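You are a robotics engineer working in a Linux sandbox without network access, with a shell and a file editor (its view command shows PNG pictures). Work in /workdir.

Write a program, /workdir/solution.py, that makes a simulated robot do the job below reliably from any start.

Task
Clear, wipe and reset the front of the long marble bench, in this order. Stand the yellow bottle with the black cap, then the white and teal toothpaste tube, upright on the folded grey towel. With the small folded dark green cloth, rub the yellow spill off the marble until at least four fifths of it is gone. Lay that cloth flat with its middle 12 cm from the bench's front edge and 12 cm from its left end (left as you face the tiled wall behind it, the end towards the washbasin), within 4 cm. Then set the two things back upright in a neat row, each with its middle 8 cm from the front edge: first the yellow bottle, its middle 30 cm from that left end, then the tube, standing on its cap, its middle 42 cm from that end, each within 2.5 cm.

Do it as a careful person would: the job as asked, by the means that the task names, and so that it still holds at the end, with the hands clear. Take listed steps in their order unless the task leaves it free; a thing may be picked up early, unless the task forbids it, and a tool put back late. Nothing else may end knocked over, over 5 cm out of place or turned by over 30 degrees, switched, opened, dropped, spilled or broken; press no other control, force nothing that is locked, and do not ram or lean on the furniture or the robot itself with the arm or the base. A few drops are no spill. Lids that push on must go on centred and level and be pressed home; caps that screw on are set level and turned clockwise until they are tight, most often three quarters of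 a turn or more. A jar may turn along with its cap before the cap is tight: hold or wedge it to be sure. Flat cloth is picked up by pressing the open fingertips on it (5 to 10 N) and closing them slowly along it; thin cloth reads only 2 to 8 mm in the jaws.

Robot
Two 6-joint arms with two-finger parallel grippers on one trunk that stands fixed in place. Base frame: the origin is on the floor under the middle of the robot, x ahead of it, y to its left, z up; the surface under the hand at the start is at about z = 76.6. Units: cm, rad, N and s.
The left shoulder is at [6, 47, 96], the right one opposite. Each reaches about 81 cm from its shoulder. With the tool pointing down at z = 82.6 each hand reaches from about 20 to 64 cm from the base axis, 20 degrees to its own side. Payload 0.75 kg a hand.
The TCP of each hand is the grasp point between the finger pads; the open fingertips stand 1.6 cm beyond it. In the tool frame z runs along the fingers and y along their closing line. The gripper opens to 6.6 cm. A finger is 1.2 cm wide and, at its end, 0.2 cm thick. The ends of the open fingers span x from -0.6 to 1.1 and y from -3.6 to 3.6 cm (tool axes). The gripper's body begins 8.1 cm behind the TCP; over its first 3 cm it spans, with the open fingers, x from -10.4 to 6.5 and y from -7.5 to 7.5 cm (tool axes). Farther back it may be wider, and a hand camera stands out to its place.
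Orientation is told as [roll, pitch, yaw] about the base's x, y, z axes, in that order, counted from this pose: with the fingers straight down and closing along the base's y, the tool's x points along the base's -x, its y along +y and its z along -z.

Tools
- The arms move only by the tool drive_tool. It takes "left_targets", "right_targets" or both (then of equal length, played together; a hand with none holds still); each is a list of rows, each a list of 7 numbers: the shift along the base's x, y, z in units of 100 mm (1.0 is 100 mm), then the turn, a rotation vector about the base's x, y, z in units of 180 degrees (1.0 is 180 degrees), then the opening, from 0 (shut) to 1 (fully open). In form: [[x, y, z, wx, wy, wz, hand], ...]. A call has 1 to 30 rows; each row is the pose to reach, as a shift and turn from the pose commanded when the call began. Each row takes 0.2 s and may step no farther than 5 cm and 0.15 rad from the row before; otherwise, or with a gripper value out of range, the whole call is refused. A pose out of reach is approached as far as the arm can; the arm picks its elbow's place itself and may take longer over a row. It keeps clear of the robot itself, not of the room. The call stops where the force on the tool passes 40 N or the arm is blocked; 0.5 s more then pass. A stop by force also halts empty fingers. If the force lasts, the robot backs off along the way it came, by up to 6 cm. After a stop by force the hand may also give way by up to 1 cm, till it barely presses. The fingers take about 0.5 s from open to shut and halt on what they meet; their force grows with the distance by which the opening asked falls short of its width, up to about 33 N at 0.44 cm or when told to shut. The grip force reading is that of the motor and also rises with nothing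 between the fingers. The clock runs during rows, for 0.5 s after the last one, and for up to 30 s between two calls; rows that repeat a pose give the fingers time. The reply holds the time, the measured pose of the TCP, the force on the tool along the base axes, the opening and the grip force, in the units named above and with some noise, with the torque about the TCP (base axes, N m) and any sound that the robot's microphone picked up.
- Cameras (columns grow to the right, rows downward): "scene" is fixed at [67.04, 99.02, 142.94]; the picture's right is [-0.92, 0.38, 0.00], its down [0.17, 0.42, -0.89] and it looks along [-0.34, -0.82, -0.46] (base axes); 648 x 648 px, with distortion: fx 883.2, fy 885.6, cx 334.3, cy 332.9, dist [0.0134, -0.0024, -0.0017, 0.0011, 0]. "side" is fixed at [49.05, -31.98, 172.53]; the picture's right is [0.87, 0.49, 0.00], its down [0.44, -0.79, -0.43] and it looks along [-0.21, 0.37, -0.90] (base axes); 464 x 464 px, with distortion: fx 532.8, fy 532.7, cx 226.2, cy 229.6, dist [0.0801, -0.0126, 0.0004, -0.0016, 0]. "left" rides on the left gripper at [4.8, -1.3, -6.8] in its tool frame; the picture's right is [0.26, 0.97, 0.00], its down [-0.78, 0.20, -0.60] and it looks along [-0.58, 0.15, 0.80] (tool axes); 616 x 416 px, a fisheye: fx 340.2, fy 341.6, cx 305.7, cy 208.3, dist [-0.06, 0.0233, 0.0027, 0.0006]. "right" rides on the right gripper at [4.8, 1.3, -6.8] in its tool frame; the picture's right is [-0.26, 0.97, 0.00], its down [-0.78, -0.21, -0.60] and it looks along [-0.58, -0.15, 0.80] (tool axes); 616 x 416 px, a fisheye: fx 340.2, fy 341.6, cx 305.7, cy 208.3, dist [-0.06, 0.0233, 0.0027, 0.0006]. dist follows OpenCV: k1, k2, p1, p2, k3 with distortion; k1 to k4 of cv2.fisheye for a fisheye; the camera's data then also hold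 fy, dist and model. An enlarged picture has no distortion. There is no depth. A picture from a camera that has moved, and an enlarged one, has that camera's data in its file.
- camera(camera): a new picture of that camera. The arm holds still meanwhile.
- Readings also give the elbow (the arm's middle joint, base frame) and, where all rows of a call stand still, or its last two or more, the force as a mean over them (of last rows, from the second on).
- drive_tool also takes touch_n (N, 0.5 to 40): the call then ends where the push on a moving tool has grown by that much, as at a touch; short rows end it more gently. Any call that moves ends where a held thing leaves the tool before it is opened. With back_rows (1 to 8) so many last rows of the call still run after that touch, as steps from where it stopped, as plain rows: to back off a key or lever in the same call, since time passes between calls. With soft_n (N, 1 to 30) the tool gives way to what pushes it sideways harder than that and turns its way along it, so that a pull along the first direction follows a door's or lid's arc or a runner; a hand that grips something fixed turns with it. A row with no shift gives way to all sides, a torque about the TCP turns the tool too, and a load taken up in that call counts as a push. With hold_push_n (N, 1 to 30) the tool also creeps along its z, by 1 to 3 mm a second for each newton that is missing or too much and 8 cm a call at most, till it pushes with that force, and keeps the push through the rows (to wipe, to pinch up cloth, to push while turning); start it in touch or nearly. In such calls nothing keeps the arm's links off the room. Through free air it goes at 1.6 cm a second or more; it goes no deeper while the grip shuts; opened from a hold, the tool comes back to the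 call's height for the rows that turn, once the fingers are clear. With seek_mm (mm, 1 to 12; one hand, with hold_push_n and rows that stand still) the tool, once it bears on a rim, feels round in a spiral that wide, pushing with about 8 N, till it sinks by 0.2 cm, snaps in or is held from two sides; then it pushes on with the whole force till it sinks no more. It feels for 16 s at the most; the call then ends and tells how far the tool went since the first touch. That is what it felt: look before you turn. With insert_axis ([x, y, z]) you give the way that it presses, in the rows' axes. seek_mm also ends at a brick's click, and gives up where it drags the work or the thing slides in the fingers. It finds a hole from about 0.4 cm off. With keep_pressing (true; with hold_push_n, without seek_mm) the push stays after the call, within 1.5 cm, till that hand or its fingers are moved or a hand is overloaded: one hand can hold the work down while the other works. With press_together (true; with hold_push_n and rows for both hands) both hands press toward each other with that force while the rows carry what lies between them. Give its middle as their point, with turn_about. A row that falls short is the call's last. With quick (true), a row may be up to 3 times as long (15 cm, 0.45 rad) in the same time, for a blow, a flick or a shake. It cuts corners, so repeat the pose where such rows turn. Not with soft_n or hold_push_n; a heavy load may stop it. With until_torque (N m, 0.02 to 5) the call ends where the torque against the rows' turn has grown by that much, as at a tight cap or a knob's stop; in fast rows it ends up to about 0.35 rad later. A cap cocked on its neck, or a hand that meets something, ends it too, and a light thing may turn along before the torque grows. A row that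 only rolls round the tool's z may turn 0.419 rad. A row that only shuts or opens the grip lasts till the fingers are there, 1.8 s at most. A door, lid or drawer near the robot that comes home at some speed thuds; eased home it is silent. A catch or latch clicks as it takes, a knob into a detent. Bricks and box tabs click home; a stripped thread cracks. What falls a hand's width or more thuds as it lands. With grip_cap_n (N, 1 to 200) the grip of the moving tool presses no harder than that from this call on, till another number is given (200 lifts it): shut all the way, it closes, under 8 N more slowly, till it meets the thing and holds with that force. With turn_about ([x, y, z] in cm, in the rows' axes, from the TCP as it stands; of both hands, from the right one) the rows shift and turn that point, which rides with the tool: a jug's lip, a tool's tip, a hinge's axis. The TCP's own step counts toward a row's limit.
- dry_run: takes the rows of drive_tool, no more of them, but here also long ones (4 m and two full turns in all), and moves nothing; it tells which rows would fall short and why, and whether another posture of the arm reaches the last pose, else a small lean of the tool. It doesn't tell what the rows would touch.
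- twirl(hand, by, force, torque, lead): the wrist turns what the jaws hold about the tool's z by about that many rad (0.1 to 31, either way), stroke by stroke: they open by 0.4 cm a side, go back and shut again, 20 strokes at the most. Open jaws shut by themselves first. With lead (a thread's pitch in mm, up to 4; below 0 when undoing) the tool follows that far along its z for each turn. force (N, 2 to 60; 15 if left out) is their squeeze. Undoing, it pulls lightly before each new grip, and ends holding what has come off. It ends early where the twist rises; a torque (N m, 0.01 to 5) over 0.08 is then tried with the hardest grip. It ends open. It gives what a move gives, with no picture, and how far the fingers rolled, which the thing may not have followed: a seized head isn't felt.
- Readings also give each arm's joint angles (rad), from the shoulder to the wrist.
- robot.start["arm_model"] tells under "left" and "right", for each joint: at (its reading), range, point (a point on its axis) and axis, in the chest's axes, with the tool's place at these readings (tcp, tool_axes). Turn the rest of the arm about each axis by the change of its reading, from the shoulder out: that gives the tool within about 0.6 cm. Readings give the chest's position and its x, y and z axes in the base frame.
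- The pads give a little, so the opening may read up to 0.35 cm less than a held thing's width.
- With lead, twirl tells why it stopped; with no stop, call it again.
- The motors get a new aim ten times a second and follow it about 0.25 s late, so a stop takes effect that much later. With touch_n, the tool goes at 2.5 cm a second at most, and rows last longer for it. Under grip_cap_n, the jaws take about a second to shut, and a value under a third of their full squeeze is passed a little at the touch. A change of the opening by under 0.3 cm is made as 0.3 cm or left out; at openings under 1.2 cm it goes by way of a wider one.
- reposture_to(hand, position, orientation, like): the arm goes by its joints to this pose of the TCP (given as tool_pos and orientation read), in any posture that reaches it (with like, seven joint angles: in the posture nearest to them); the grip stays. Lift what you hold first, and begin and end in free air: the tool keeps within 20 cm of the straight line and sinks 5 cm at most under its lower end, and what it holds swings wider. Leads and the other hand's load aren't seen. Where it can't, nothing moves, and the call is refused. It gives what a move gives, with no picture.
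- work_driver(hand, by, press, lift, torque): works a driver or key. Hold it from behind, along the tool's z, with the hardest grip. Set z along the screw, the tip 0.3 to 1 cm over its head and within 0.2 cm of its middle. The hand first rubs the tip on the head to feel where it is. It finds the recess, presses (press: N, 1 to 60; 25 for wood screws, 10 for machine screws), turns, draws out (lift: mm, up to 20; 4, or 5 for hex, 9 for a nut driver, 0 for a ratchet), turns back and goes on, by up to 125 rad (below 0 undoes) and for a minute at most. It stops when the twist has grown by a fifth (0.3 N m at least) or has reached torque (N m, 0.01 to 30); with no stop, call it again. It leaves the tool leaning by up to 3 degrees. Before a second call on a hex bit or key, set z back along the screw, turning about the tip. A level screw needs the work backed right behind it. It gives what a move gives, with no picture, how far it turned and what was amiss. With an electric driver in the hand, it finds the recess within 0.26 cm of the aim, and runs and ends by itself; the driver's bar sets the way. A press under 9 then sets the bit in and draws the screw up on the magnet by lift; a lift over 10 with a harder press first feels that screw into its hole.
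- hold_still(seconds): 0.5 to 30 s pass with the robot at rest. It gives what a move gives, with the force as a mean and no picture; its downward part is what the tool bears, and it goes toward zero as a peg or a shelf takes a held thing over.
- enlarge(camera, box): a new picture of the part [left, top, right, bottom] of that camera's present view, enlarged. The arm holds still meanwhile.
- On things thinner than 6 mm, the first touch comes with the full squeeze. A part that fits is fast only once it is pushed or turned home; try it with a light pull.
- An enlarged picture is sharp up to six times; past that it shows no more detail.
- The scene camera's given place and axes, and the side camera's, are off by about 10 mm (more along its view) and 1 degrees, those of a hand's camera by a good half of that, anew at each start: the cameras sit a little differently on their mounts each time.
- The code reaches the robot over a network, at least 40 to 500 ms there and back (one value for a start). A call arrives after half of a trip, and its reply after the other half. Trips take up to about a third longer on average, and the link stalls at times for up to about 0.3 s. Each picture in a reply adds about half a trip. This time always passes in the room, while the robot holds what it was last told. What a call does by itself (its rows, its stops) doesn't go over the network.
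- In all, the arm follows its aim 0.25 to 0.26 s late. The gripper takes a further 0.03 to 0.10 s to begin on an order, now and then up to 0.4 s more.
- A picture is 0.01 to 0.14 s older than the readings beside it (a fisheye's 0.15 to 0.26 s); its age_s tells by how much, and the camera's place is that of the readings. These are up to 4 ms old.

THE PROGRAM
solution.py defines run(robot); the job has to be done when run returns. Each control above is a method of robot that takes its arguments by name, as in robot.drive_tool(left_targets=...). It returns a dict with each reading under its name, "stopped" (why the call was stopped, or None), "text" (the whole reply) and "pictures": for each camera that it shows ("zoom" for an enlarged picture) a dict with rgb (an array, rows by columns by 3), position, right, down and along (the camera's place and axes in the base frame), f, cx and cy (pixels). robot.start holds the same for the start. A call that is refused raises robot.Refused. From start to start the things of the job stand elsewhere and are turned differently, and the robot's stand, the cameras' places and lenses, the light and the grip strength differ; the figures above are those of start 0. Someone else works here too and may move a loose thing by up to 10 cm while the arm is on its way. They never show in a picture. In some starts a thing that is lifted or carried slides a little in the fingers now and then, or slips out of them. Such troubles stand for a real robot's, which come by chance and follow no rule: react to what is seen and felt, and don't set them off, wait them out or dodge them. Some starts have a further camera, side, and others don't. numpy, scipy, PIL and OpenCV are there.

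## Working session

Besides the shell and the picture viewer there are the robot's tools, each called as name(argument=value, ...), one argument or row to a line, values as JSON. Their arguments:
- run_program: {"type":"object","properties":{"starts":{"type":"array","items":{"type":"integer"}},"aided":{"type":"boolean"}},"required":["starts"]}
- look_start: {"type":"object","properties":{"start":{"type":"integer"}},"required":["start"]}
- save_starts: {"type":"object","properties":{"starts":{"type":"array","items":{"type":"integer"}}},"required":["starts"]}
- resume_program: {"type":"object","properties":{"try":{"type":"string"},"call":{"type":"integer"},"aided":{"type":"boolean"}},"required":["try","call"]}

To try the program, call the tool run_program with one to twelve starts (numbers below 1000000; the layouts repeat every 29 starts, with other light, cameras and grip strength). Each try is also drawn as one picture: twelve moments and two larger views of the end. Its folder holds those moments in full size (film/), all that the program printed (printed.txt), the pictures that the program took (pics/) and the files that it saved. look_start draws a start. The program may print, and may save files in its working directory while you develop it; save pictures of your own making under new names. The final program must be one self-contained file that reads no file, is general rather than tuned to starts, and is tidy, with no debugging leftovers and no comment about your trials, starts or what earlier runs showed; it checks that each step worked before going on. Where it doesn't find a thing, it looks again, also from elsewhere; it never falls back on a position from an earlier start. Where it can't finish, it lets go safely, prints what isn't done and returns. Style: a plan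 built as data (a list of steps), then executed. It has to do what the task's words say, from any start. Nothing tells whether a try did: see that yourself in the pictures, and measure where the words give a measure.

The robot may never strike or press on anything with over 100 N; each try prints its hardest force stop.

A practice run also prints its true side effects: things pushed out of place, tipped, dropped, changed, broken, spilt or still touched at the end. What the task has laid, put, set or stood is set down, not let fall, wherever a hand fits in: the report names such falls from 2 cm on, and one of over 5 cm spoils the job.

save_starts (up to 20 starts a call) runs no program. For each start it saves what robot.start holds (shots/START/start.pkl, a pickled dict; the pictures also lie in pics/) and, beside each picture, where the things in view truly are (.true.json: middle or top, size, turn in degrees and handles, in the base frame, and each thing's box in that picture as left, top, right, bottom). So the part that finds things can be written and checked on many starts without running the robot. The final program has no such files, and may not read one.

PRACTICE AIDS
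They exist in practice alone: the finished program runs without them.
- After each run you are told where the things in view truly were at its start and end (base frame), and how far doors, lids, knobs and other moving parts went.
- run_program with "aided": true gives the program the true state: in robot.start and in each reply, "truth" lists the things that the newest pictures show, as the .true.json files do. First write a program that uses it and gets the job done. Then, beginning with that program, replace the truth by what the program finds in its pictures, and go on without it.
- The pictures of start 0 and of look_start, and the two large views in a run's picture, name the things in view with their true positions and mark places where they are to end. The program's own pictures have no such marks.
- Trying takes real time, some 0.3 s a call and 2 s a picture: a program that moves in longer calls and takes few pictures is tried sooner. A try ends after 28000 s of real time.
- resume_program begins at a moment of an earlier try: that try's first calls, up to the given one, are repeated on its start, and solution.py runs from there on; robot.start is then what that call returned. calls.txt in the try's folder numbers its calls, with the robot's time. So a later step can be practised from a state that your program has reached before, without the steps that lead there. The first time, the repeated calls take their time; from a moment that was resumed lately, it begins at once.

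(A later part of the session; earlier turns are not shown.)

run_program(
  starts=[15,16,17,18,19,20],
  aided=true,
)

```text
start 15: the program ran to its end; ended at 455 s after 172 calls; force stops 0; side effects: hand wash tipped; hand wash was dropped, not set down; folded cloth was laid on the spill, not wiped over it; picture: runs/014_start15/film.png
truly, at the start (base frame, cm): hand wash bottle middle [36.2, 22.9, 85.0], turned -111.0 degrees; folded hand towel middle [34.4, -28.0, 79.3], turned 61.0 degrees; toothpaste tube middle [36.0, 3.7, 84.8], turned 27.0 degrees; folded cleaning cloth middle [51.0, 4.0, 77.6], turned 0.0 degrees; front of the bench top [36.0, -25.0, 76.6], turned 0.0 degrees; bottle cap middle [36.2, 22.9, 93.0], turned -111.0 degrees; bar of soap middle [58.0, 33.0, 79.0], turned -90.0 degrees; soap dish middle [58.0, 33.0, 77.8], turned -90.0 degrees; lid middle [60.0, -19.0, 81.4], turned -90.0 degrees; face cream jar middle [60.0, -19.0, 79.1], turned -90.0 degrees
truly, at the end (base frame, cm): hand wash bottle middle [39.1, 14.7, 79.0], turned -123.0 degrees; folded hand towel middle [34.4, -28.0, 79.3], turned 61.0 degrees; toothpaste tube middle [36.0, 3.7, 84.8], turned 27.0 degrees; folded cleaning cloth middle [53.2, 2.0, 77.6], turned 3.0 degrees; front of the bench top [36.0, -25.0, 76.6], turned 0.0 degrees; bar of soap middle [58.0, 33.0, 79.0], turned -90.0 degrees
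truly, parts that move: top centre drawer slides from 0 (shut) to 420 (open) mm: 0 at the start, 0 to 0 on the way, 0 at the end; top left drawer slides from 0 (shut) to 420 (open) mm: 0 at the start, 0 to 0 on the way, 0 at the end; soap pump slides from 0 (shut) to 13 (open) mm: -0 at the start, -0 to -0 on the way, -0 at the end; spray bottle trigger turns from 0 (shut) to 20 (open) degrees: -0 at the start, -0 to -0 on the way, -0 at the end
Trying to stand the bottle on the towel: toppled for the test.
Trying to stand the bottle on the towel: no hand can take up the fallen bottle.
Trying to stand the bottle on the towel: no hand can take up the fallen bottle.
Trying to stand the bottle on the towel: no hand can take up the fallen bottle.
Trying to stand the bottle on the towel: no hand can take up the fallen bottle.
Trying to stand the bottle on the towel: no hand can take up the fallen bottle.
Not done: stand the bottle on the towel; stand the tube on the towel.

start 16: the program ran to its end; ended at 352 s after 172 calls; force stops 0; side effects: hand wash tipped; hand wash was dropped, not set down; folded cloth was laid on the spill, not wiped over it; picture: runs/014_start16/film.png
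truly, at the start (base frame, cm): hand wash bottle middle [38.0, 17.0, 85.0], turned 0.0 degrees; folded hand towel middle [33.6, -29.6, 79.3], turned -64.0 degrees; toothpaste tube middle [38.6, -1.7, 84.8], turned 68.0 degrees; folded cleaning cloth middle [50.6, 4.0, 77.6], turned 78.0 degrees; front of the bench top [36.0, -30.0, 76.6], turned 0.0 degrees; bottle cap middle [38.0, 17.0, 93.0], turned 0.0 degrees; lid middle [60.0, -24.0, 81.4], turned -90.0 degrees; bar of soap middle [58.0, 28.0, 79.0], turned -90.0 degrees
truly, at the end (base frame, cm): hand wash bottle middle [31.2, 8.3, 79.0], turned 31.0 degrees; folded hand towel middle [33.6, -29.6, 79.3], turned -64.0 degrees; toothpaste tube middle [38.6, -1.7, 84.8], turned 68.0 degrees; folded cleaning cloth middle [50.6, 4.0, 77.6], turned 78.0 degrees; front of the bench top [36.0, -30.0, 76.6], turned 0.0 degrees
truly, parts that move: top centre drawer slides from 0 (shut) to 420 (open) mm: 0 at the start, 0 to 0 on the way, 0 at the end; top left drawer slides from 0 (shut) to 420 (open) mm: 0 at the start, 0 to 0 on the way, 0 at the end; soap pump slides from 0 (shut) to 13 (open) mm: -0 at the start, -0 to -0 on the way, -0 at the end
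Trying to stand the bottle on the towel: toppled for the test.
Trying to stand the bottle on the towel: no hand can take up the fallen bottle.
Trying to stand the bottle on the towel: no hand can take up the fallen bottle.
Trying to stand the bottle on the towel: no hand can take up the fallen bottle.
Trying to stand the bottle on the towel: no hand can take up the fallen bottle.
Trying to stand the bottle on the towel: no hand can take up the fallen bottle.
Not done: stand the bottle on the towel; stand the tube on the towel.

start 17: the program ran to its end; ended at 1341 s after 635 calls; force stops 0; side effects: toothpaste tipped; spare towel was pushed out of place; toothpaste was dropped, not set down; folded cloth was laid on the spill, not wiped over it; toothpaste tube was let fall 15 cm into its place; picture: runs/014_start17/film.png
truly, at the start (base frame, cm): hand wash bottle middle [41.4, 23.2, 85.0], turned -77.0 degrees; folded hand towel middle [41.6, -21.5, 79.3], turned 87.0 degrees; toothpaste tube middle [42.1, 2.0, 84.8], turned 38.0 degrees; folded cleaning cloth middle [56.0, 4.0, 77.6], turned 0.0 degrees; front of the bench top [41.0, -25.0, 76.6], turned 0.0 degrees; bottle cap middle [41.4, 23.2, 93.0], turned -77.0 degrees
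truly, at the end (base frame, cm): hand wash bottle middle [51.0, -42.4, 90.5], turned -128.0 degrees; folded hand towel middle [49.8, -37.6, 79.3], turned 110.0 degrees; toothpaste tube middle [51.8, -22.8, 78.9], turned 59.0 degrees; folded cleaning cloth middle [56.7, 4.0, 77.6], turned 0.0 degrees; front of the bench top [41.0, -25.0, 76.6], turned 0.0 degrees; bottle cap middle [51.0, -42.4, 98.5], turned -128.0 degrees
truly, parts that move: top centre drawer slides from 0 (shut) to 420 (open) mm: 0 at the start, 0 to 0 on the way, 0 at the end; top left drawer slides from 0 (shut) to 420 (open) mm: 0 at the start, 0 to 0 on the way, 0 at the end; soap pump slides from 0 (shut) to 13 (open) mm: -0 at the start, -0 to -0 on the way, -0 at the end; spray bottle trigger turns from 0 (shut) to 20 (open) degrees: -0 at the start, -0 to -0 on the way, -0 at the end; middle left drawer slides from 0 (shut) to 420 (open) mm: 0 at the start, 0 to 0 on the way, 0 at the end
Trying to stand the bottle on the towel: toppled for the test.
Trying to stand the bottle on the towel: the bottle is not where it was.
Trying to stand the bottle on the towel: the bottle is not where it was.
Trying to stand the bottle on the towel: a move was refused: row 1 steps farther than a row can; nothing moved.
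Trying to stand the bottle on the towel: the load slipped out of the left hand.
Trying to stand the tube on the towel: toppled for the test.
Trying to stand the tube on the towel: no hand can take up the fallen bottle.
Trying to stand the tube on the towel: the bottle is not where it was.
Trying to stand the tube on the towel: no hand can take up the fallen bottle.
Trying to stand the tube on the towel: no hand can take up the fallen bottle.
Trying to stand the tube on the towel: no hand can take up the fallen bottle.
Not done: stand the tube on the towel.

start 18: the program ran to its end; ended at 590 s after 297 calls; force stops 0; side effects: toothpaste was dropped, not set down; folded cloth was laid on the spill, not wiped over it; picture: runs/014_start18/film.png
truly, at the start (base frame, cm): hand wash bottle middle [43.0, 22.0, 85.0], turned 0.0 degrees; folded hand towel middle [41.9, -19.8, 79.3], turned -115.0 degrees; toothpaste tube middle [43.0, 4.0, 84.8], turned 0.0 degrees; folded cleaning cloth middle [56.0, 4.0, 77.6], turned 0.0 degrees; front of the bench top [41.0, -25.0, 76.6], turned 0.0 degrees; bottle cap middle [43.0, 22.0, 93.0], turned 0.0 degrees; lid middle [65.0, -19.0, 81.4], turned -90.0 degrees; face cream jar middle [65.0, -19.0, 79.1], turned -90.0 degrees
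truly, at the end (base frame, cm): hand wash bottle middle [39.2, -24.6, 90.5], turned -9.0 degrees; folded hand towel middle [41.8, -19.8, 79.3], turned -113.0 degrees; toothpaste tube middle [44.1, -14.9, 90.4], turned -27.0 degrees; folded cleaning cloth middle [56.0, 4.0, 77.6], turned 0.0 degrees; front of the bench top [41.0, -25.0, 76.6], turned 0.0 degrees; bottle cap middle [39.2, -24.6, 98.5], turned -9.0 degrees
truly, parts that move: top centre drawer slides from 0 (shut) to 420 (open) mm: 0 at the start, 0 to 0 on the way, 0 at the end; top left drawer slides from 0 (shut) to 420 (open) mm: 0 at the start, 0 to 0 on the way, 0 at the end; spray bottle trigger turns from 0 (shut) to 20 (open) degrees: -0 at the start, -0 to -0 on the way, -0 at the end; middle left drawer slides from 0 (shut) to 420 (open) mm: 0 at the start, 0 to 0 on the way, 0 at the end; middle centre drawer slides from 0 (shut) to 420 (open) mm: 0 at the start, 0 to 0 on the way, 0 at the end
Trying to stand the bottle on the towel: toppled for the test.
Trying to stand the tube on the towel: toppled for the test.
Trying to stand the tube on the towel: the load slipped out of the left hand.
The job is done.

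start 19: the program ran to its end; ended at 816 s after 400 calls; force stops 0; side effects: folded cloth was laid on the spill, not wiped over it; picture: runs/014_start19/film.png
truly, at the start (base frame, cm): hand wash bottle middle [43.0, 17.0, 85.0], turned 0.0 degrees; folded hand towel middle [45.5, -29.3, 79.3], turned -86.0 degrees; toothpaste tube middle [41.5, -1.8, 84.8], turned 116.0 degrees; folded cleaning cloth middle [55.6, 6.2, 77.6], turned 84.0 degrees; front of the bench top [41.0, -30.0, 76.6], turned 0.0 degrees; bottle cap middle [43.0, 17.0, 93.0], turned 0.0 degrees; lid middle [65.0, -24.0, 81.4], turned -90.0 degrees; bar of soap middle [63.0, 28.0, 79.0], turned -90.0 degrees; soap dish middle [63.0, 28.0, 77.8], turned -90.0 degrees; face cream jar middle [65.0, -24.0, 79.1], turned -90.0 degrees
truly, at the end (base frame, cm): hand wash bottle middle [45.5, -34.4, 90.5], turned -140.0 degrees; folded hand towel middle [45.5, -29.3, 79.3], turned -86.0 degrees; toothpaste tube middle [45.0, -23.1, 90.4], turned 178.0 degrees; folded cleaning cloth middle [57.0, 5.5, 77.6], turned 85.0 degrees; bottle cap middle [45.5, -34.4, 98.5], turned -140.0 degrees
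truly, parts that move: top centre drawer slides from 0 (shut) to 420 (open) mm: 0 at the start, 0 to 0 on the way, 0 at the end; top left drawer slides from 0 (shut) to 420 (open) mm: 0 at the start, 0 to 0 on the way, 0 at the end; spray bottle trigger turns from 0 (shut) to 20 (open) degrees: -0 at the start, -0 to -0 on the way, -0 at the end; soap pump slides from 0 (shut) to 13 (open) mm: -0 at the start, -0 to -0 on the way, -0 at the end
Trying to stand the bottle on the towel: toppled for the test.
Trying to stand the tube on the towel: toppled for the test.
Trying to stand the tube on the towel: the bottle is not where it was.
Trying to stand the tube on the towel: the bottle is not where it was.
The job is done.

start 20: the program ran to its end; ended at 391 s after 225 calls; force stops 0; side effects: hand wash tipped; folded cloth was laid on the spill, not wiped over it; picture: runs/014_start20/film.png
truly, at the start (base frame, cm): hand wash bottle middle [38.7, 22.7, 85.0], turned -84.0 degrees; folded hand towel middle [38.8, -16.8, 79.3], turned 14.0 degrees; toothpaste tube middle [38.8, 3.6, 84.8], turned 88.0 degrees; folded cleaning cloth middle [51.0, 4.0, 77.6], turned 0.0 degrees; front of the bench top [36.0, -25.0, 76.6], turned 0.0 degrees; bottle cap middle [38.7, 22.7, 93.0], turned -84.0 degrees; lid middle [60.0, -19.0, 81.4], turned -90.0 degrees
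truly, at the end (base frame, cm): hand wash bottle middle [32.1, -18.2, 90.8], turned -91.0 degrees; folded hand towel middle [38.8, -16.8, 79.3], turned 14.0 degrees; toothpaste tube middle [43.2, -15.6, 90.4], turned 116.0 degrees; folded cleaning cloth middle [51.0, 4.0, 77.6], turned 0.0 degrees; front of the bench top [36.0, -25.0, 76.6], turned 0.0 degrees; bottle cap middle [32.1, -18.2, 82.8], turned -91.0 degrees; bar of soap middle [58.0, 33.0, 79.0], turned -90.0 degrees
truly, parts that move: top centre drawer slides from 0 (shut) to 420 (open) mm: 0 at the start, 0 to 0 on the way, 0 at the end; top left drawer slides from 0 (shut) to 420 (open) mm: 0 at the start, 0 to 0 on the way, 0 at the end; soap pump slides from 0 (shut) to 13 (open) mm: -0 at the start, -0 to -0 on the way, -0 at the end; spray bottle trigger turns from 0 (shut) to 20 (open) degrees: -0 at the start, -0 to -0 on the way, -0 at the end
Trying to stand the bottle on the towel: toppled for the test.
Trying to stand the tube on the towel: the bottle is not where it was.
The job is done.
```

```bash
cd /workdir && for s in 15 16 20; do echo "=== $s"; grep -vE "down|other" runs/014_start$s/out.txt | sed -n '8,60p' | cut -c1-200 | awk '!/found (towel|cloth)/' | head -32; done
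```

```text
=== 15
[44 94s] spill 128.4 [37.85 18.62 76.6 ] unseen 0.0
[44 94s] ===== stand the bottle on the towel
[44 94s] leg bottle left [36.23 22.76 87.5  -1.07  0.52] [30.   -6.   87.5  -0.23  0.52] [0.84 1.15]
[49 134s] confirm bottle [36.26 22.67 76.6 ] yaw 0 tilt 0 s 0.65 | truth@49 err [ 0.06 -0.23  0.  ] yaw -111.0 tilt 0
[54 146s] held bottle left [36.36 22.44 87.53 -1.07  0.53] w 4.52 | truth@54 fwd/side/up [-0.48  0.08 -2.53] tilt 0 foot 76.6
[57 153s] TOPPLE bottle [32.03 17.04 89.26 -0.69  0.13] -0.4
[58 156s]    MOVED hand wash bottle 57 [31.0, 17.6, 87.8] -> [38.9, 14.5, 79.0] tilt 90 hands [32.1, 16.89, 90.02] [19.92, -33.13, 105.83]
[58 156s]    MOVED folded cleaning cloth 57 [51.0, 4.0, 77.6] -> [53.2, 2.0, 77.6] tilt 0 hands [32.1, 16.89, 90.02] [19.92, -33.13, 105.83]
[58 156s]    TEXT ['heard: thud']
[60 160s] PRINT Trying to stand the bottle on the towel: toppled for the test.
[74 190s] found bottle [31.87 18.36 79.17] yaw 60 tilt 91 s 0.47 | truth@74 err [ 0.03 -0.57 -0.01] yaw -123.0 tilt 90
[74 190s] found tube [35.94  3.54 76.6 ] yaw 26 tilt 0 s 0.54 | truth@74 err [-0.06 -0.16  0.05] yaw 27.0 tilt 0
[83 218s] found bottle [30.47 15.15 78.96] yaw 72 tilt 90 s 0.40 | truth@83 err [-0.64 -2.14 -0.04] yaw -123.0 tilt 90
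[83 218s] PRINT Trying to stand the bottle on the towel: no hand can take up the fallen bottle.
[96 247s] found bottle [32.39 18.95 78.95] yaw 57 tilt 90 s 0.52 | truth@96 err [ 0.32 -0.34 -0.11] yaw -123.0 tilt 90
[96 247s] found tube [35.94  3.54 76.6 ] yaw 27 tilt 0 s 0.55 | truth@96 err [-0.06 -0.16  0.05] yaw 27.0 tilt 0
[105 274s] found bottle [30.48 15.52 79.14] yaw 71 tilt 91 s 0.41 | truth@105 err [-0.7  -1.97  0.04] yaw -123.0 tilt 90
[105 274s] PRINT Trying to stand the bottle on the towel: no hand can take up the fallen bottle.
[118 303s] found bottle [32.3  18.92 79.04] yaw 57 tilt 91 s 0.51 | truth@118 err [ 0.27 -0.33 -0.06] yaw -123.0 tilt 90
[118 303s] found tube [35.94  3.54 76.6 ] yaw 27 tilt 0 s 0.56 | truth@118 err [-0.06 -0.16  0.05] yaw 27.0 tilt 0
[127 330s] found bottle [30.42 15.42 79.19] yaw 71 tilt 91 s 0.42 | truth@127 err [-0.74 -2.02  0.07] yaw -123.0 tilt 90
[127 330s] PRINT Trying to stand the bottle on the towel: no hand can take up the fallen bottle.
[140 359s] found bottle [32.14 18.72 79.11] yaw 58 tilt 91 s 0.49 | truth@140 err [ 0.18 -0.42 -0.04] yaw -123.0 tilt 90
[140 359s] found tube [35.94  3.55 76.6 ] yaw 26 tilt 0 s 0.55 | truth@140 err [-0.06 -0.15  0.05] yaw 27.0 tilt 0
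[149 389s] found bottle [30.42 15.1  78.93] yaw 72 tilt 90 s 0.41 | truth@149 err [-0.68 -2.17 -0.08] yaw -123.0 tilt 90
[149 389s] PRINT Trying to stand the bottle on the towel: no hand can take up the fallen bottle.
[162 417s] found bottle [31.29 17.78 78.98] yaw 62 tilt 89 s 0.47 | truth@162 err [-0.39 -0.85  0.05] yaw -123.0 tilt 90
[162 417s] found tube [35.89  3.57 76.6 ] yaw 26 tilt 0 s 0.54 | truth@162 err [-0.11 -0.13  0.05] yaw 27.0 tilt 0
[171 448s] found bottle [30.4  15.12 78.96] yaw 72 tilt 90 s 0.41 | truth@171 err [-0.71 -2.17  0.  ] yaw -123.0 tilt 90
[171 448s] PRINT Trying to stand the bottle on the towel: no hand can take up the fallen bottle.
[172 454s] PRINT Not done: stand the bottle on the towel; stand the tube on the towel.
[172 454s] real 843.4739327430725 cpu 100.758253405 MB 356
=== 16
[44 72s] spill 157.0 [39.07 15.74 76.6 ] unseen 0.0
[44 72s] ===== stand the bottle on the towel
[44 72s] leg bottle left [37.87 17.31 87.5  -0.75  0.44] [30.   16.   87.5  -1.04  0.44] [3.18 1.12]
[49 110s] confirm bottle [37.85 17.41 76.6 ] yaw 0 tilt 0 s 0.64 | truth@49 err [-0.15  0.41  0.  ] yaw 0.0 tilt 0
[54 118s] held bottle left [37.97 17.39 87.48 -0.75  0.44] w 4.52 | truth@54 fwd/side/up [ 0.29 -0.26 -2.48] tilt 0 foot 76.6
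[57 123s] TOPPLE bottle [31.46 16.12 89.22 -1.    0.04] -0.4
[58 124s]    MOVED hand wash bottle 57 [30.9, 16.8, 87.9] -> [32.3, 9.1, 79.0] tilt 90 hands [31.35, 15.49, 90.55] [22.49, -9.76, 105.59]
[58 124s]    TEXT ['heard: thud']
[60 128s] PRINT Trying to stand the bottle on the towel: toppled for the test.
[74 151s] found bottle [26.77 15.57 79.01] yaw 32 tilt 90 s 0.64 | truth@74 err [0.   0.13 0.02] yaw 31.0 tilt 90
[74 151s] found tube [38.58 -1.34 76.6 ] yaw 68 tilt 0 s 0.60 | truth@74 err [-0.02  0.36  0.05] yaw 68.0 tilt 0
[83 173s] found bottle [26.82 15.45 78.79] yaw 32 tilt 89 s 0.69 | truth@83 err [ 0.06  0.02 -0.09] yaw 31.0 tilt 90
[83 173s] PRINT Trying to stand the bottle on the towel: no hand can take up the fallen bottle.
[96 195s] found bottle [26.72 15.59 79.  ] yaw 32 tilt 90 s 0.65 | truth@96 err [-0.02  0.17  0.02] yaw 31.0 tilt 90
[96 195s] found tube [38.67 -1.38 76.6 ] yaw 68 tilt 0 s 0.58 | truth@96 err [0.07 0.32 0.05] yaw 68.0 tilt 0
[105 217s] found bottle [26.72 15.54 78.91] yaw 32 tilt 89 s 0.67 | truth@105 err [-0.03  0.12  0.01] yaw 31.0 tilt 90
[105 217s] PRINT Trying to stand the bottle on the towel: no hand can take up the fallen bottle.
[118 238s] found bottle [26.85 15.45 78.9 ] yaw 32 tilt 91 s 0.65 | truth@118 err [ 0.12  0.03 -0.2 ] yaw 31.0 tilt 90
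[118 238s] found tube [38.63 -1.39 76.6 ] yaw 69 tilt 0 s 0.55 | truth@118 err [0.03 0.31 0.05] yaw 68.0 tilt 0
[127 259s] found bottle [26.74 15.55 78.74] yaw 32 tilt 89 s 0.67 | truth@127 err [-0.03  0.11 -0.12] yaw 31.0 tilt 90
[127 259s] PRINT Trying to stand the bottle on the towel: no hand can take up the fallen bottle.
[140 281s] found bottle [26.8  15.52 78.9 ] yaw 32 tilt 90 s 0.64 | truth@140 err [ 0.05  0.1  -0.06] yaw 31.0 tilt 90
[140 281s] found tube [38.62 -1.35 76.6 ] yaw 68 tilt 0 s 0.58 | truth@140 err [0.02 0.35 0.05] yaw 68.0 tilt 0
[149 303s] found bottle [26.87 15.33 78.81] yaw 32 tilt 89 s 0.67 | truth@149 err [ 0.12 -0.1  -0.05] yaw 31.0 tilt 90
[149 303s] PRINT Trying to stand the bottle on the towel: no hand can take up the fallen bottle.
[162 325s] found bottle [26.84 15.46 78.96] yaw 32 tilt 91 s 0.63 | truth@162 err [ 0.11  0.05 -0.13] yaw 31.0 tilt 90
[162 325s] found tube [38.65 -1.35 76.6 ] yaw 69 tilt 0 s 0.56 | truth@162 err [0.05 0.35 0.05] yaw 68.0 tilt 0
[171 347s] found bottle [26.7  15.56 78.84] yaw 32 tilt 90 s 0.68 | truth@171 err [-0.03  0.14 -0.09] yaw 31.0 tilt 90
[171 347s] PRINT Trying to stand the bottle on the towel: no hand can take up the fallen bottle.
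[172 352s] PRINT Not done: stand the bottle on the towel; stand the tube on the towel.
[172 352s] real 700.6775841712952 cpu 86.803319255 MB 355
=== 20
[44 73s] spill 151.6 [39.99 20.54 76.6 ] unseen 0.0
[44 73s] ===== stand the bottle on the towel
[44 73s] leg bottle left [38.91 22.67 87.5  -0.64  0.44] [30.    6.   87.5  -1.04  0.44] [2.74 1.3 ]
[49 110s] confirm bottle [38.84 22.69 76.6 ] yaw 0 tilt 0 s 0.63 | truth@49 err [ 0.14 -0.01  0.  ] yaw -84.0 tilt 0
[54 118s] held bottle left [38.88 22.73 87.46 -0.63  0.44] w 4.54 | truth@54 fwd/side/up [-0.05 -0.07 -2.46] tilt 1 foot 76.6
[56 122s] TOPPLE bottle [37.45 20.26 87.99 -0.7   0.02] -0.4
[57 123s]    MOVED hand wash bottle 56 [36.6, 20.8, 86.5] -> [42.3, 16.4, 79.0] tilt 90 hands [37.48, 20.37, 88.92] [19.36, -18.86, 105.78]
[57 123s]    TEXT ['heard: thud']
[59 127s] PRINT Trying to stand the bottle on the towel: toppled for the test.
[73 150s] found bottle [72.19 40.11 79.02] yaw -30 tilt 91 s 0.43 | truth@73 err [25.7  16.43 -0.15] yaw -127.0 tilt 90
[73 150s] found tube [39.02  3.66 76.6 ] yaw 88 tilt 0 s 0.67 | truth@73 err [0.22 0.06 0.05] yaw 88.0 tilt 0
[82 176s] found bottle [47.62 12.38 78.76] yaw -127 tilt 89 s 0.53 | truth@82 err [-1.36  1.06 -0.15] yaw -127.0 tilt 90
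[82 176s] raise left True [38.94 18.97 78.87 -0.65  0.26] [35.   20.   87.5   0.82 -1.3 ] 5 0.534102835963181
[87 186s] confirm bottle [46.91 12.81 79.21] yaw -127 tilt 91 s 0.38 | truth@87 err [-2.06  1.52  0.06] yaw -127.0 tilt 90
[92 194s] held bottle left [38.35 19.43 79.16 -0.64  0.26] w 4.51 | truth@92 fwd/side/up [ 4.98 -0.06 -0.16] tilt 90 foot 75.6
[105 215s] held bottle left [34.86 19.92 90.39  0.82 -1.29] w 4.51 | truth@105 fwd/side/up [-0.97  0.27 -4.99] tilt 174 foot 76.7
[105 215s] in hand bottle [34.   18.83 80.29] yaw 137 tilt 7 s 0.52 | truth@105 err [0.67 0.15 3.23] yaw -89.0 tilt 174
[109 218s] held bottle left [35.02 19.88 90.11  0.83 -1.18] w 4.54 | truth@109 fwd/side/up [-0.91  0.28 -4.71] tilt 174 foot 76.7
[109 218s] in hand bottle [34.72 19.41 80.41] yaw 137 tilt 1 s 0.45 | truth@109 err [0.69 0.13 3.41] yaw -89.0 tilt 174
[112 222s] held bottle left [34.86 19.98 87.26  0.82 -1.18] w 4.51 | truth@112 fwd/side/up [-1.08  0.3  -1.86] tilt 175 foot 76.7
[117 227s] confirm bottle [33.82 18.98 76.6 ] yaw 137 tilt 0 s 0.36 | truth@117 err [ 0.42  0.18 -0.3 ] yaw -88.0 tilt 180
[117 227s] leg bottle left [33.82 18.98 87.5  -0.92  0.44] [30.    6.   87.5  -1.04  0.44] [2.96 1.37]
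[122 239s] confirm bottle [33.73 18.85 76.6 ] yaw 137 tilt 0 s 0.34 | truth@122 err [ 0.33  0.05 -0.3 ] yaw -88.0 tilt 180
[128 248s] held bottle left [33.86 18.74 87.55 -0.92  0.44] w 4.66 | truth@128 fwd/side/up [-0.29 -0.11 -2.25] tilt 179 foot 76.9
[131 249s] held bottle left [33.58 18.81 89.86 -0.92  0.4 ] w 4.63 | truth@131 fwd/side/up [-0.38 -0.18 -2.26] tilt 178 foot 79.1
[131 249s] in hand bottle [33.69 18.82 79.65] yaw 37 tilt 0 s 0.44 | truth@131 err [ 0.5  -0.17  0.45] yaw -88.0 tilt 178
[135 253s] held bottle left [29.91  5.94 90.39 -1.04  0.43] w 4.63 | truth@135 fwd/side/up [-0.29 -0.19 -2.19] tilt 179 foot 79.7
[135 253s] in hand bottle [30.01  6.16 81.13] yaw 30 tilt 1 s 0.52 | truth@135 err [0.35 0.13 1.33] yaw -95.0 tilt 179
[140 260s] held bottle left [29.97  5.91 87.36 -1.04  0.44] w 4.63 | truth@140 fwd/side/up [-0.21 -0.18 -2.06] tilt 178 foot 76.8
[145 265s] confirm bottle [30.16  5.65 76.6 ] yaw 31 tilt 0 s 0.36 | truth@142 err [ 0.46 -0.15 -0.3 ] yaw -96.0 tilt 180
[145 265s] leg bottle right [30.16  5.65 87.5   0.75  0.44] [ 32.49 -18.22  93.     0.83   0.44] [2.54 2.93]
[150 274s] confirm bottle [30.19  5.58 76.6 ] yaw 31 tilt 0 s 0.35 | truth@142 err [ 0.49 -0.22 -0.3 ] yaw -96.0 tilt 180
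```

```bash
cd /workdir && for s in 17 18 19; do echo "=== $s"; grep -vE "down|other|found (towel|cloth)|=====|spill|corner|calib" runs/014_start$s/out.txt | sed -n '4,200p' | grep -E "TOPPLE|raise|PRINT|MOVED|TEXT|tilt (8|9|1[0-9][0-9])[0-9]? " | cut -c1-175 | sed -E 's/truth@[0-9]+ //; s/hands.*//' | head -48; done
```

```text
=== 17
[56 137s] TOPPLE bottle [37.72 15.25 89.01 -0.76  0.03] -0.4
[57 138s]    MOVED hand wash bottle 56 [37.5, 15.3, 86.7] -> [42.6, 10.1, 79.0] tilt 90 
[57 138s]    TEXT ['heard: thud']
[59 142s] PRINT Trying to stand the bottle on the towel: toppled for the test.
[73 169s] found bottle [76.2  40.08 78.95] yaw -30 tilt 90 s 0.47 | err [29.4  22.71 -0.09] yaw -137.0 tilt 90
[82 197s] found bottle [46.77  2.06 78.7 ] yaw -157 tilt 89 s 0.36 | err [ 0.91 -0.3  -0.16] yaw -137.0 tilt 90
[82 197s] raise left True [42.55 12.1  78.88 -1.17  0.52] [38.   23.   87.5  -2.74 -1.03] 2 0.445501150302429
[87 208s] confirm bottle [47.31  3.28 78.43] yaw -146 tilt 87 s 0.31 | err [ 0.02  0.14 -0.18] yaw -137.0 tilt 90
[91 216s] held bottle left [41.42 11.94 78.97 -1.17  0.53] w 4.56 | fwd/side/up [ 2.32  0.52 -0.07] tilt 90 foot 75.5
[106 245s] held bottle left [ 37.92  23.15 107.15  -2.74  -1.02] w 4.52 | fwd/side/up [-0.25  0.38 -2.35] tilt 176 foot 96.2
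[118 267s] held bottle left [38.57 22.83 84.51 -2.75 -1.06] w 4.28 | fwd/side/up [0.28 0.24 0.79] tilt 180 foot 76.9
[120 271s]    TEXT ["left hand out of reach, approached as far as the arm can: row 6 (row 6: the arm would meet the robot's body; short by 1.1 cm and 0.0 rad)"]
[121 272s]    TEXT ["left hand out of reach, approached as far as the arm can: row 1 (row 1: the arm would meet the robot's body; short by 1.9 cm and 0.035 rad)"]
[135 298s] held bottle left [37.99 22.59 87.47 -0.65  0.44] w 4.62 | fwd/side/up [ 0.3   0.12 -2.17] tilt 180 foot 76.9
[138 300s] held bottle left [37.82 22.83 89.66 -0.64  0.4 ] w 4.62 | fwd/side/up [ 0.25  0.14 -2.16] tilt 179 foot 79.1
[143 307s] held bottle left [34.05  6.07 90.39 -0.97  0.43] w 4.59 | fwd/side/up [ 0.2   0.17 -2.29] tilt 179 foot 79.7
[148 315s] held bottle left [34.15  5.54 87.58 -0.97  0.46] w 4.59 | fwd/side/up [ 0.09  0.24 -2.28] tilt 179 foot 76.9
[158 333s] PRINT Trying to stand the bottle on the towel: the bottle is not where it was.
[182 388s] held bottle right [34.02  6.1  92.85  0.43  0.52] w 4.69 | fwd/side/up [ 0.17 -0.3  -7.55] tilt 179 foot 76.9
[183 390s]    MOVED hand wash bottle 182 [34.3, 5.9, 85.3] -> [34.4, 5.9, 87.6] tilt 179 
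[185 390s] held bottle right [34.16  6.14 95.6   0.43  0.51] w 4.62 | fwd/side/up [ 0.11 -0.32 -8.  ] tilt 179 foot 79.2
[186 394s]    MOVED hand wash bottle 185 [34.4, 5.9, 87.6] -> [33.4, 3.1, 85.4] tilt 171 
[187 396s]    MOVED hand wash bottle 186 [33.4, 3.1, 85.4] -> [34.5, -1.9, 85.2] tilt 160 
[188 398s]    MOVED hand wash bottle 187 [34.5, -1.9, 85.2] -> [36.3, -10.8, 88.1] tilt 179 
[188 398s]    MOVED folded hand towel 187 [41.6, -21.5, 79.3] -> [42.4, -23.9, 79.3] tilt 0 
[189 400s]    MOVED hand wash bottle 188 [36.3, -10.8, 88.1] -> [38.6, -18.5, 88.9] tilt 180 
[189 400s]    MOVED folded hand towel 188 [42.4, -23.9, 79.3] -> [45.5, -30.5, 79.4] tilt 0 
[190 403s]    MOVED hand wash bottle 189 [38.6, -18.5, 88.9] -> [41.5, -26.7, 88.5] tilt 179 
[190 403s]    MOVED folded hand towel 189 [45.5, -30.5, 79.4] -> [49.8, -37.5, 79.3] tilt 0 
[193 406s]    MOVED hand wash bottle 192 [41.5, -26.7, 88.5] -> [39.4, -20.5, 89.4] tilt 178 
[194 408s]    MOVED hand wash bottle 193 [39.4, -20.5, 89.4] -> [36.8, -12.1, 88.3] tilt 179 
[195 410s]    MOVED hand wash bottle 194 [36.8, -12.1, 88.3] -> [34.3, -4.4, 87.4] tilt 179 
[196 413s]    MOVED hand wash bottle 195 [34.3, -4.4, 87.4] -> [34.0, -0.8, 85.4] tilt 168 
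[197 416s]    MOVED hand wash bottle 196 [34.0, -0.8, 85.4] -> [32.2, 4.7, 85.4] tilt 171 
[198 417s]    MOVED hand wash bottle 197 [32.2, 4.7, 85.4] -> [33.9, 5.8, 88.4] tilt 172 
[200 417s] held bottle right [33.92  6.4  95.79  0.43  0.52] w 4.56 | fwd/side/up [-0.22 -0.66 -7.49] tilt 172 foot 79.6
[201 420s]    MOVED hand wash bottle 200 [34.0, 5.7, 88.3] -> [34.2, 5.5, 85.9] tilt 173 
[204 424s] held bottle right [34.44  6.16 92.76  0.44  0.55] w 4.56 | fwd/side/up [-0.4  -0.54 -7.36] tilt 172 foot 76.7
[205 426s]    MOVED hand wash bottle 204 [34.3, 5.5, 85.4] -> [41.2, 14.0, 79.1] tilt 91 
[205 426s]    TEXT ['heard: thud']
[209 431s] PRINT Trying to stand the bottle on the towel: the bottle is not where it was.
[223 460s] found bottle [44.03 22.4  79.12] yaw -31 tilt 91 s 0.47 | err [-1.37  0.98 -0.04] yaw -41.0 tilt 90
[232 485s] found bottle [46.26 20.71 79.04] yaw -41 tilt 90 s 0.55 | err [-0.34  0.17  0.01] yaw -41.0 tilt 90
[232 485s] raise left False [39.13 12.48 79.04  0.86 -0.52] [35.   26.   79.    1.21 -0.52] 3 0.05012918680610074
[237 496s] confirm bottle [45.92 21.   79.  ] yaw -39 tilt 90 s 0.48 | err [-0.48  0.28  0.03] yaw -41.0 tilt 90
[241 505s] held bottle left [38.87 12.47 78.73  0.86 -0.52] w 4.42 | fwd/side/up [ 2.78 -0.27  0.27] tilt 90 foot 75.8
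[272 566s] found bottle [39.52 36.64 79.12] yaw -22 tilt 91 s 0.73 | err [-0.26  0.37 -0.07] yaw -23.0 tilt 90
[272 566s] raise left True [35.39 26.56 79.12 -1.96 -0.52] [35.   26.   87.5  -1.94  1.07] 17 0.9060933035987365
=== 18
[58 137s] TOPPLE bottle [41.09 18.5  88.47 -0.68  0.02] -0.4
[61 142s] PRINT Trying to stand the bottle on the towel: toppled for the test.
[151 298s] TOPPLE tube [44.01 -8.68 94.69 -0.25  1.02] 0.4
[152 299s]    MOVED toothpaste tube 151 [44.9, -8.5, 93.6] -> [38.8, -3.1, 77.8] tilt 96 
[154 303s] PRINT Trying to stand the tube on the towel: toppled for the test.
[168 329s] found tube [46.92 -4.9  78.67] yaw -100 tilt 95 s 0.81 | err [ 0.02 -0.3   0.26] yaw 81.0 tilt 96
[177 354s] found tube [46.97 -4.85 78.61] yaw -100 tilt 95 s 0.77 | err [ 0.09 -0.2   0.12] yaw 81.0 tilt 96
[177 354s] raise left True [36.29 -2.94 78.61 -0.18  0.52] [38.   20.   87.5   1.13 -1.14] 20 0.17048444133926477
[182 368s] confirm tube [47.02 -4.9  78.82] yaw -100 tilt 98 s 0.74 | err [ 0.17 -0.34 -0.07] yaw 81.0 tilt 96
[187 378s] held tube left [36.58 -3.11 78.35 -0.18  0.53] w 4.79 | fwd/side/up [ 2.2   0.31 -0.65] tilt 96 foot 75.0
[196 399s]    MOVED toothpaste tube 195 [34.8, 10.3, 94.3] -> [32.1, 7.9, 77.7] tilt 96 
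[196 399s]    TEXT ['stopped in row 4 (left hand): the held thing left the tool; the commanded pose is now the measured one']
[196 399s] PRINT Trying to stand the tube on the towel: the load slipped out of the left hand.
[213 430s] found tube [38.11 13.48 78.72] yaw -46 tilt 96 s 0.83 | err [ 0.14 -0.15  0.16] yaw 135.0 tilt 96
[222 455s] found tube [38.22 13.45 78.71] yaw -46 tilt 96 s 0.83 | err [ 0.23 -0.16  0.17] yaw 135.0 tilt 96
[222 455s] raise left True [30.44  5.9  78.7  -2.37 -0.26] [35.    5.   87.5  -2.28  1.41] 20 0.5053404318091441
[227 470s] confirm tube [38.02 13.54 78.76] yaw -45 tilt 96 s 0.47 | err [ 0.14 -0.18  0.22] yaw 135.0 tilt 96
[231 479s] held tube left [30.38  5.93 78.58 -2.37 -0.26] w 4.75 | fwd/side/up [-2.61 -0.22 -0.88] tilt 96 foot 75.0
[297 590s] PRINT The job is done.
=== 19
[55 135s] TOPPLE bottle [39.   15.94 87.24 -0.76 -0.  ] -0.4
[56 136s]    MOVED hand wash bottle 55 [38.2, 17.0, 86.4] -> [45.4, 11.7, 79.4] tilt 87 
[56 136s]    MOVED folded cleaning cloth 55 [55.6, 6.2, 77.6] -> [57.0, 5.4, 77.6] tilt 0 
[56 136s]    TEXT ['heard: thud']
[58 140s] PRINT Trying to stand the bottle on the towel: toppled for the test.
[72 167s] found bottle [38.57 16.46 78.73] yaw 53 tilt 86 s 0.54 | err [-0.11 -0.25 -0.08] yaw 49.0 tilt 87
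[81 192s] found bottle [37.51 17.88 78.93] yaw 48 tilt 90 s 0.47 | err [-1.64  0.56 -0.45] yaw 49.0 tilt 87
[81 192s] raise left True [45.61 10.59 78.96 -0.73 -0.  ] [41.   17.   87.5  -2.02  1.57] 4 0.16520618949137372
[86 203s] confirm bottle [38.64 16.46 78.81] yaw 53 tilt 88 s 0.59 | err [-0.04 -0.27 -0.26] yaw 49.0 tilt 87
[91 213s] held bottle left [47.26 10.07 78.88 -0.73 -0.  ] w 4.38 | fwd/side/up [-2.54  0.04  0.52] tilt 87 foot 75.6
[198 388s] TOPPLE tube [42.18 -7.51 89.16  1.14  0.04] -0.4
[199 390s]    MOVED toothpaste tube 198 [42.5, -8.4, 88.6] -> [42.4, -0.1, 78.1] tilt 93 
[201 394s] PRINT Trying to stand the tube on the towel: toppled for the test.
[215 420s] found bottle [76.95 35.   78.88] yaw -32 tilt 91 s 0.46 | err [ 27.04  62.25 -11.72] yaw -140.0 tilt 0
[215 420s] found tube [43.66  0.48 78.4 ] yaw -42 tilt 90 s 0.59 | err [-4.61 -5.61  0.67] yaw -22.0 tilt 96
[224 447s] found bottle [ 58.84 -18.22  84.21] yaw 0 tilt 89 s 0.34 | err [13.37  7.79 -6.08] yaw -140.0 tilt 0
[234 472s] found tube [39.51 -7.56 78.36] yaw 162 tilt 90 s 0.58 | err [-0.67  0.3   0.71] yaw -22.0 tilt 96
[234 472s] raise right True [ 58.88 -29.11  84.49  -1.57  -0.52] [ 53.   -46.    87.5   -1.55   1.02] 11 0.308327184539651
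[240 490s] confirm bottle [ 70.11 -29.53  84.58] yaw -6 tilt 91 s 0.18 | err [23.75 -3.48 -6.02] yaw -140.0 tilt 0
[240 490s] PRINT Trying to stand the tube on the towel: the bottle is not where it was.
[254 520s] found bottle [76.66 35.11 79.12] yaw -31 tilt 91 s 0.44 | err [ 26.79  62.34 -11.56] yaw -140.0 tilt 0
[254 520s] found tube [43.54  0.64 78.49] yaw -40 tilt 90 s 0.59 | err [-4.46 -5.68  0.75] yaw -22.0 tilt 96
[263 546s] found bottle [ 58.84 -18.08  84.42] yaw 1 tilt 89 s 0.33 | err [13.42  7.92 -5.92] yaw -140.0 tilt 0
[273 571s] found tube [39.5  -7.63 78.35] yaw 162 tilt 90 s 0.60 | err [-0.62  0.2   0.7 ] yaw -22.0 tilt 96
[273 571s] raise right True [ 58.94 -28.98  84.63  -1.56  -0.52] [ 53.   -46.    87.5   -1.55   1.03] 11 0.3056048158639709
[279 589s] confirm bottle [ 59.85 -18.43  84.61] yaw -14 tilt 90 s 0.13 | err [12.33  7.82 -5.85] yaw -140.0 tilt 0
[279 589s] PRINT Trying to stand the tube on the towel: the bottle is not where it was.
[293 619s] found tube [43.36  0.83 78.41] yaw -35 tilt 91 s 0.60 | err [-4.08 -5.92  0.62] yaw -22.0 tilt 96
[302 644s] found tube [39.52 -7.62 78.38] yaw 162 tilt 89 s 0.61 | err [-0.61  0.22  0.76] yaw -22.0 tilt 96
[302 644s] raise left True [42.92  2.73 78.49  1.25 -0.52] [35.   17.   87.5   0.51  1.04] 11 0.42837552479632346
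[307 657s] confirm tube [39.24 -7.77 78.41] yaw 159 tilt 90 s 0.47 | err [-0.51 -0.07  0.75] yaw -22.0 tilt 96
[311 665s] held tube left [43.2   2.18 78.35  1.26 -0.53] w 4.76 | fwd/side/up [-2.33 -0.23 -0.65] tilt 96 foot 75.0
[400 816s] PRINT The job is done.
```

```bash
cd /workdir && cat dev/showlog.py; python dev/showlog.py runs/014_start20 63,65,67,69,71,73,76,78,80,82,86,87 4 400
```

```text
import sys; sys.path.insert(0,'/workdir/dev')
from lib import *
log=pickle.load(open(sys.argv[1]+'/log.pkl','rb'))
idx=[int(x) for x in sys.argv[2].split(',')] if len(sys.argv)>2 and sys.argv[2]!='all' else None
cols=int(sys.argv[3]) if len(sys.argv)>3 else 4; W=int(sys.argv[4]) if len(sys.argv)>4 else 400
ims=[]
for i,(n,k,o) in enumerate(log):
    if i==0 or (idx and i not in idx): continue
    for c,p in o.get('pictures',{}).items():
        im=p['rgb'][:,:,::-1]; s=min(W/im.shape[1],W*0.676/im.shape[0]) if c in('left','right') or len(sys.argv)<6 else W/im.shape[1]
        im=cv2.resize(im,None,fx=s,fy=s,interpolation=cv2.INTER_AREA)
        cv2.putText(im,f'{i} {c}',(5,20),0,0.6,(0,0,255),2); ims.append(im)
H=max(i.shape[0] for i in ims)
ims=[np.pad(i[:,:W],((0,H-i.shape[0]),(0,W-i[:,:W].shape[1]),(0,0))) for i in ims]
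while len(ims)%cols: ims.append(ims[0]*0)
cv2.imwrite('/workdir/dev/m.png',np.vstack([np.hstack(ims[i:i+cols]) for i in range(0,len(ims),cols)]))
```

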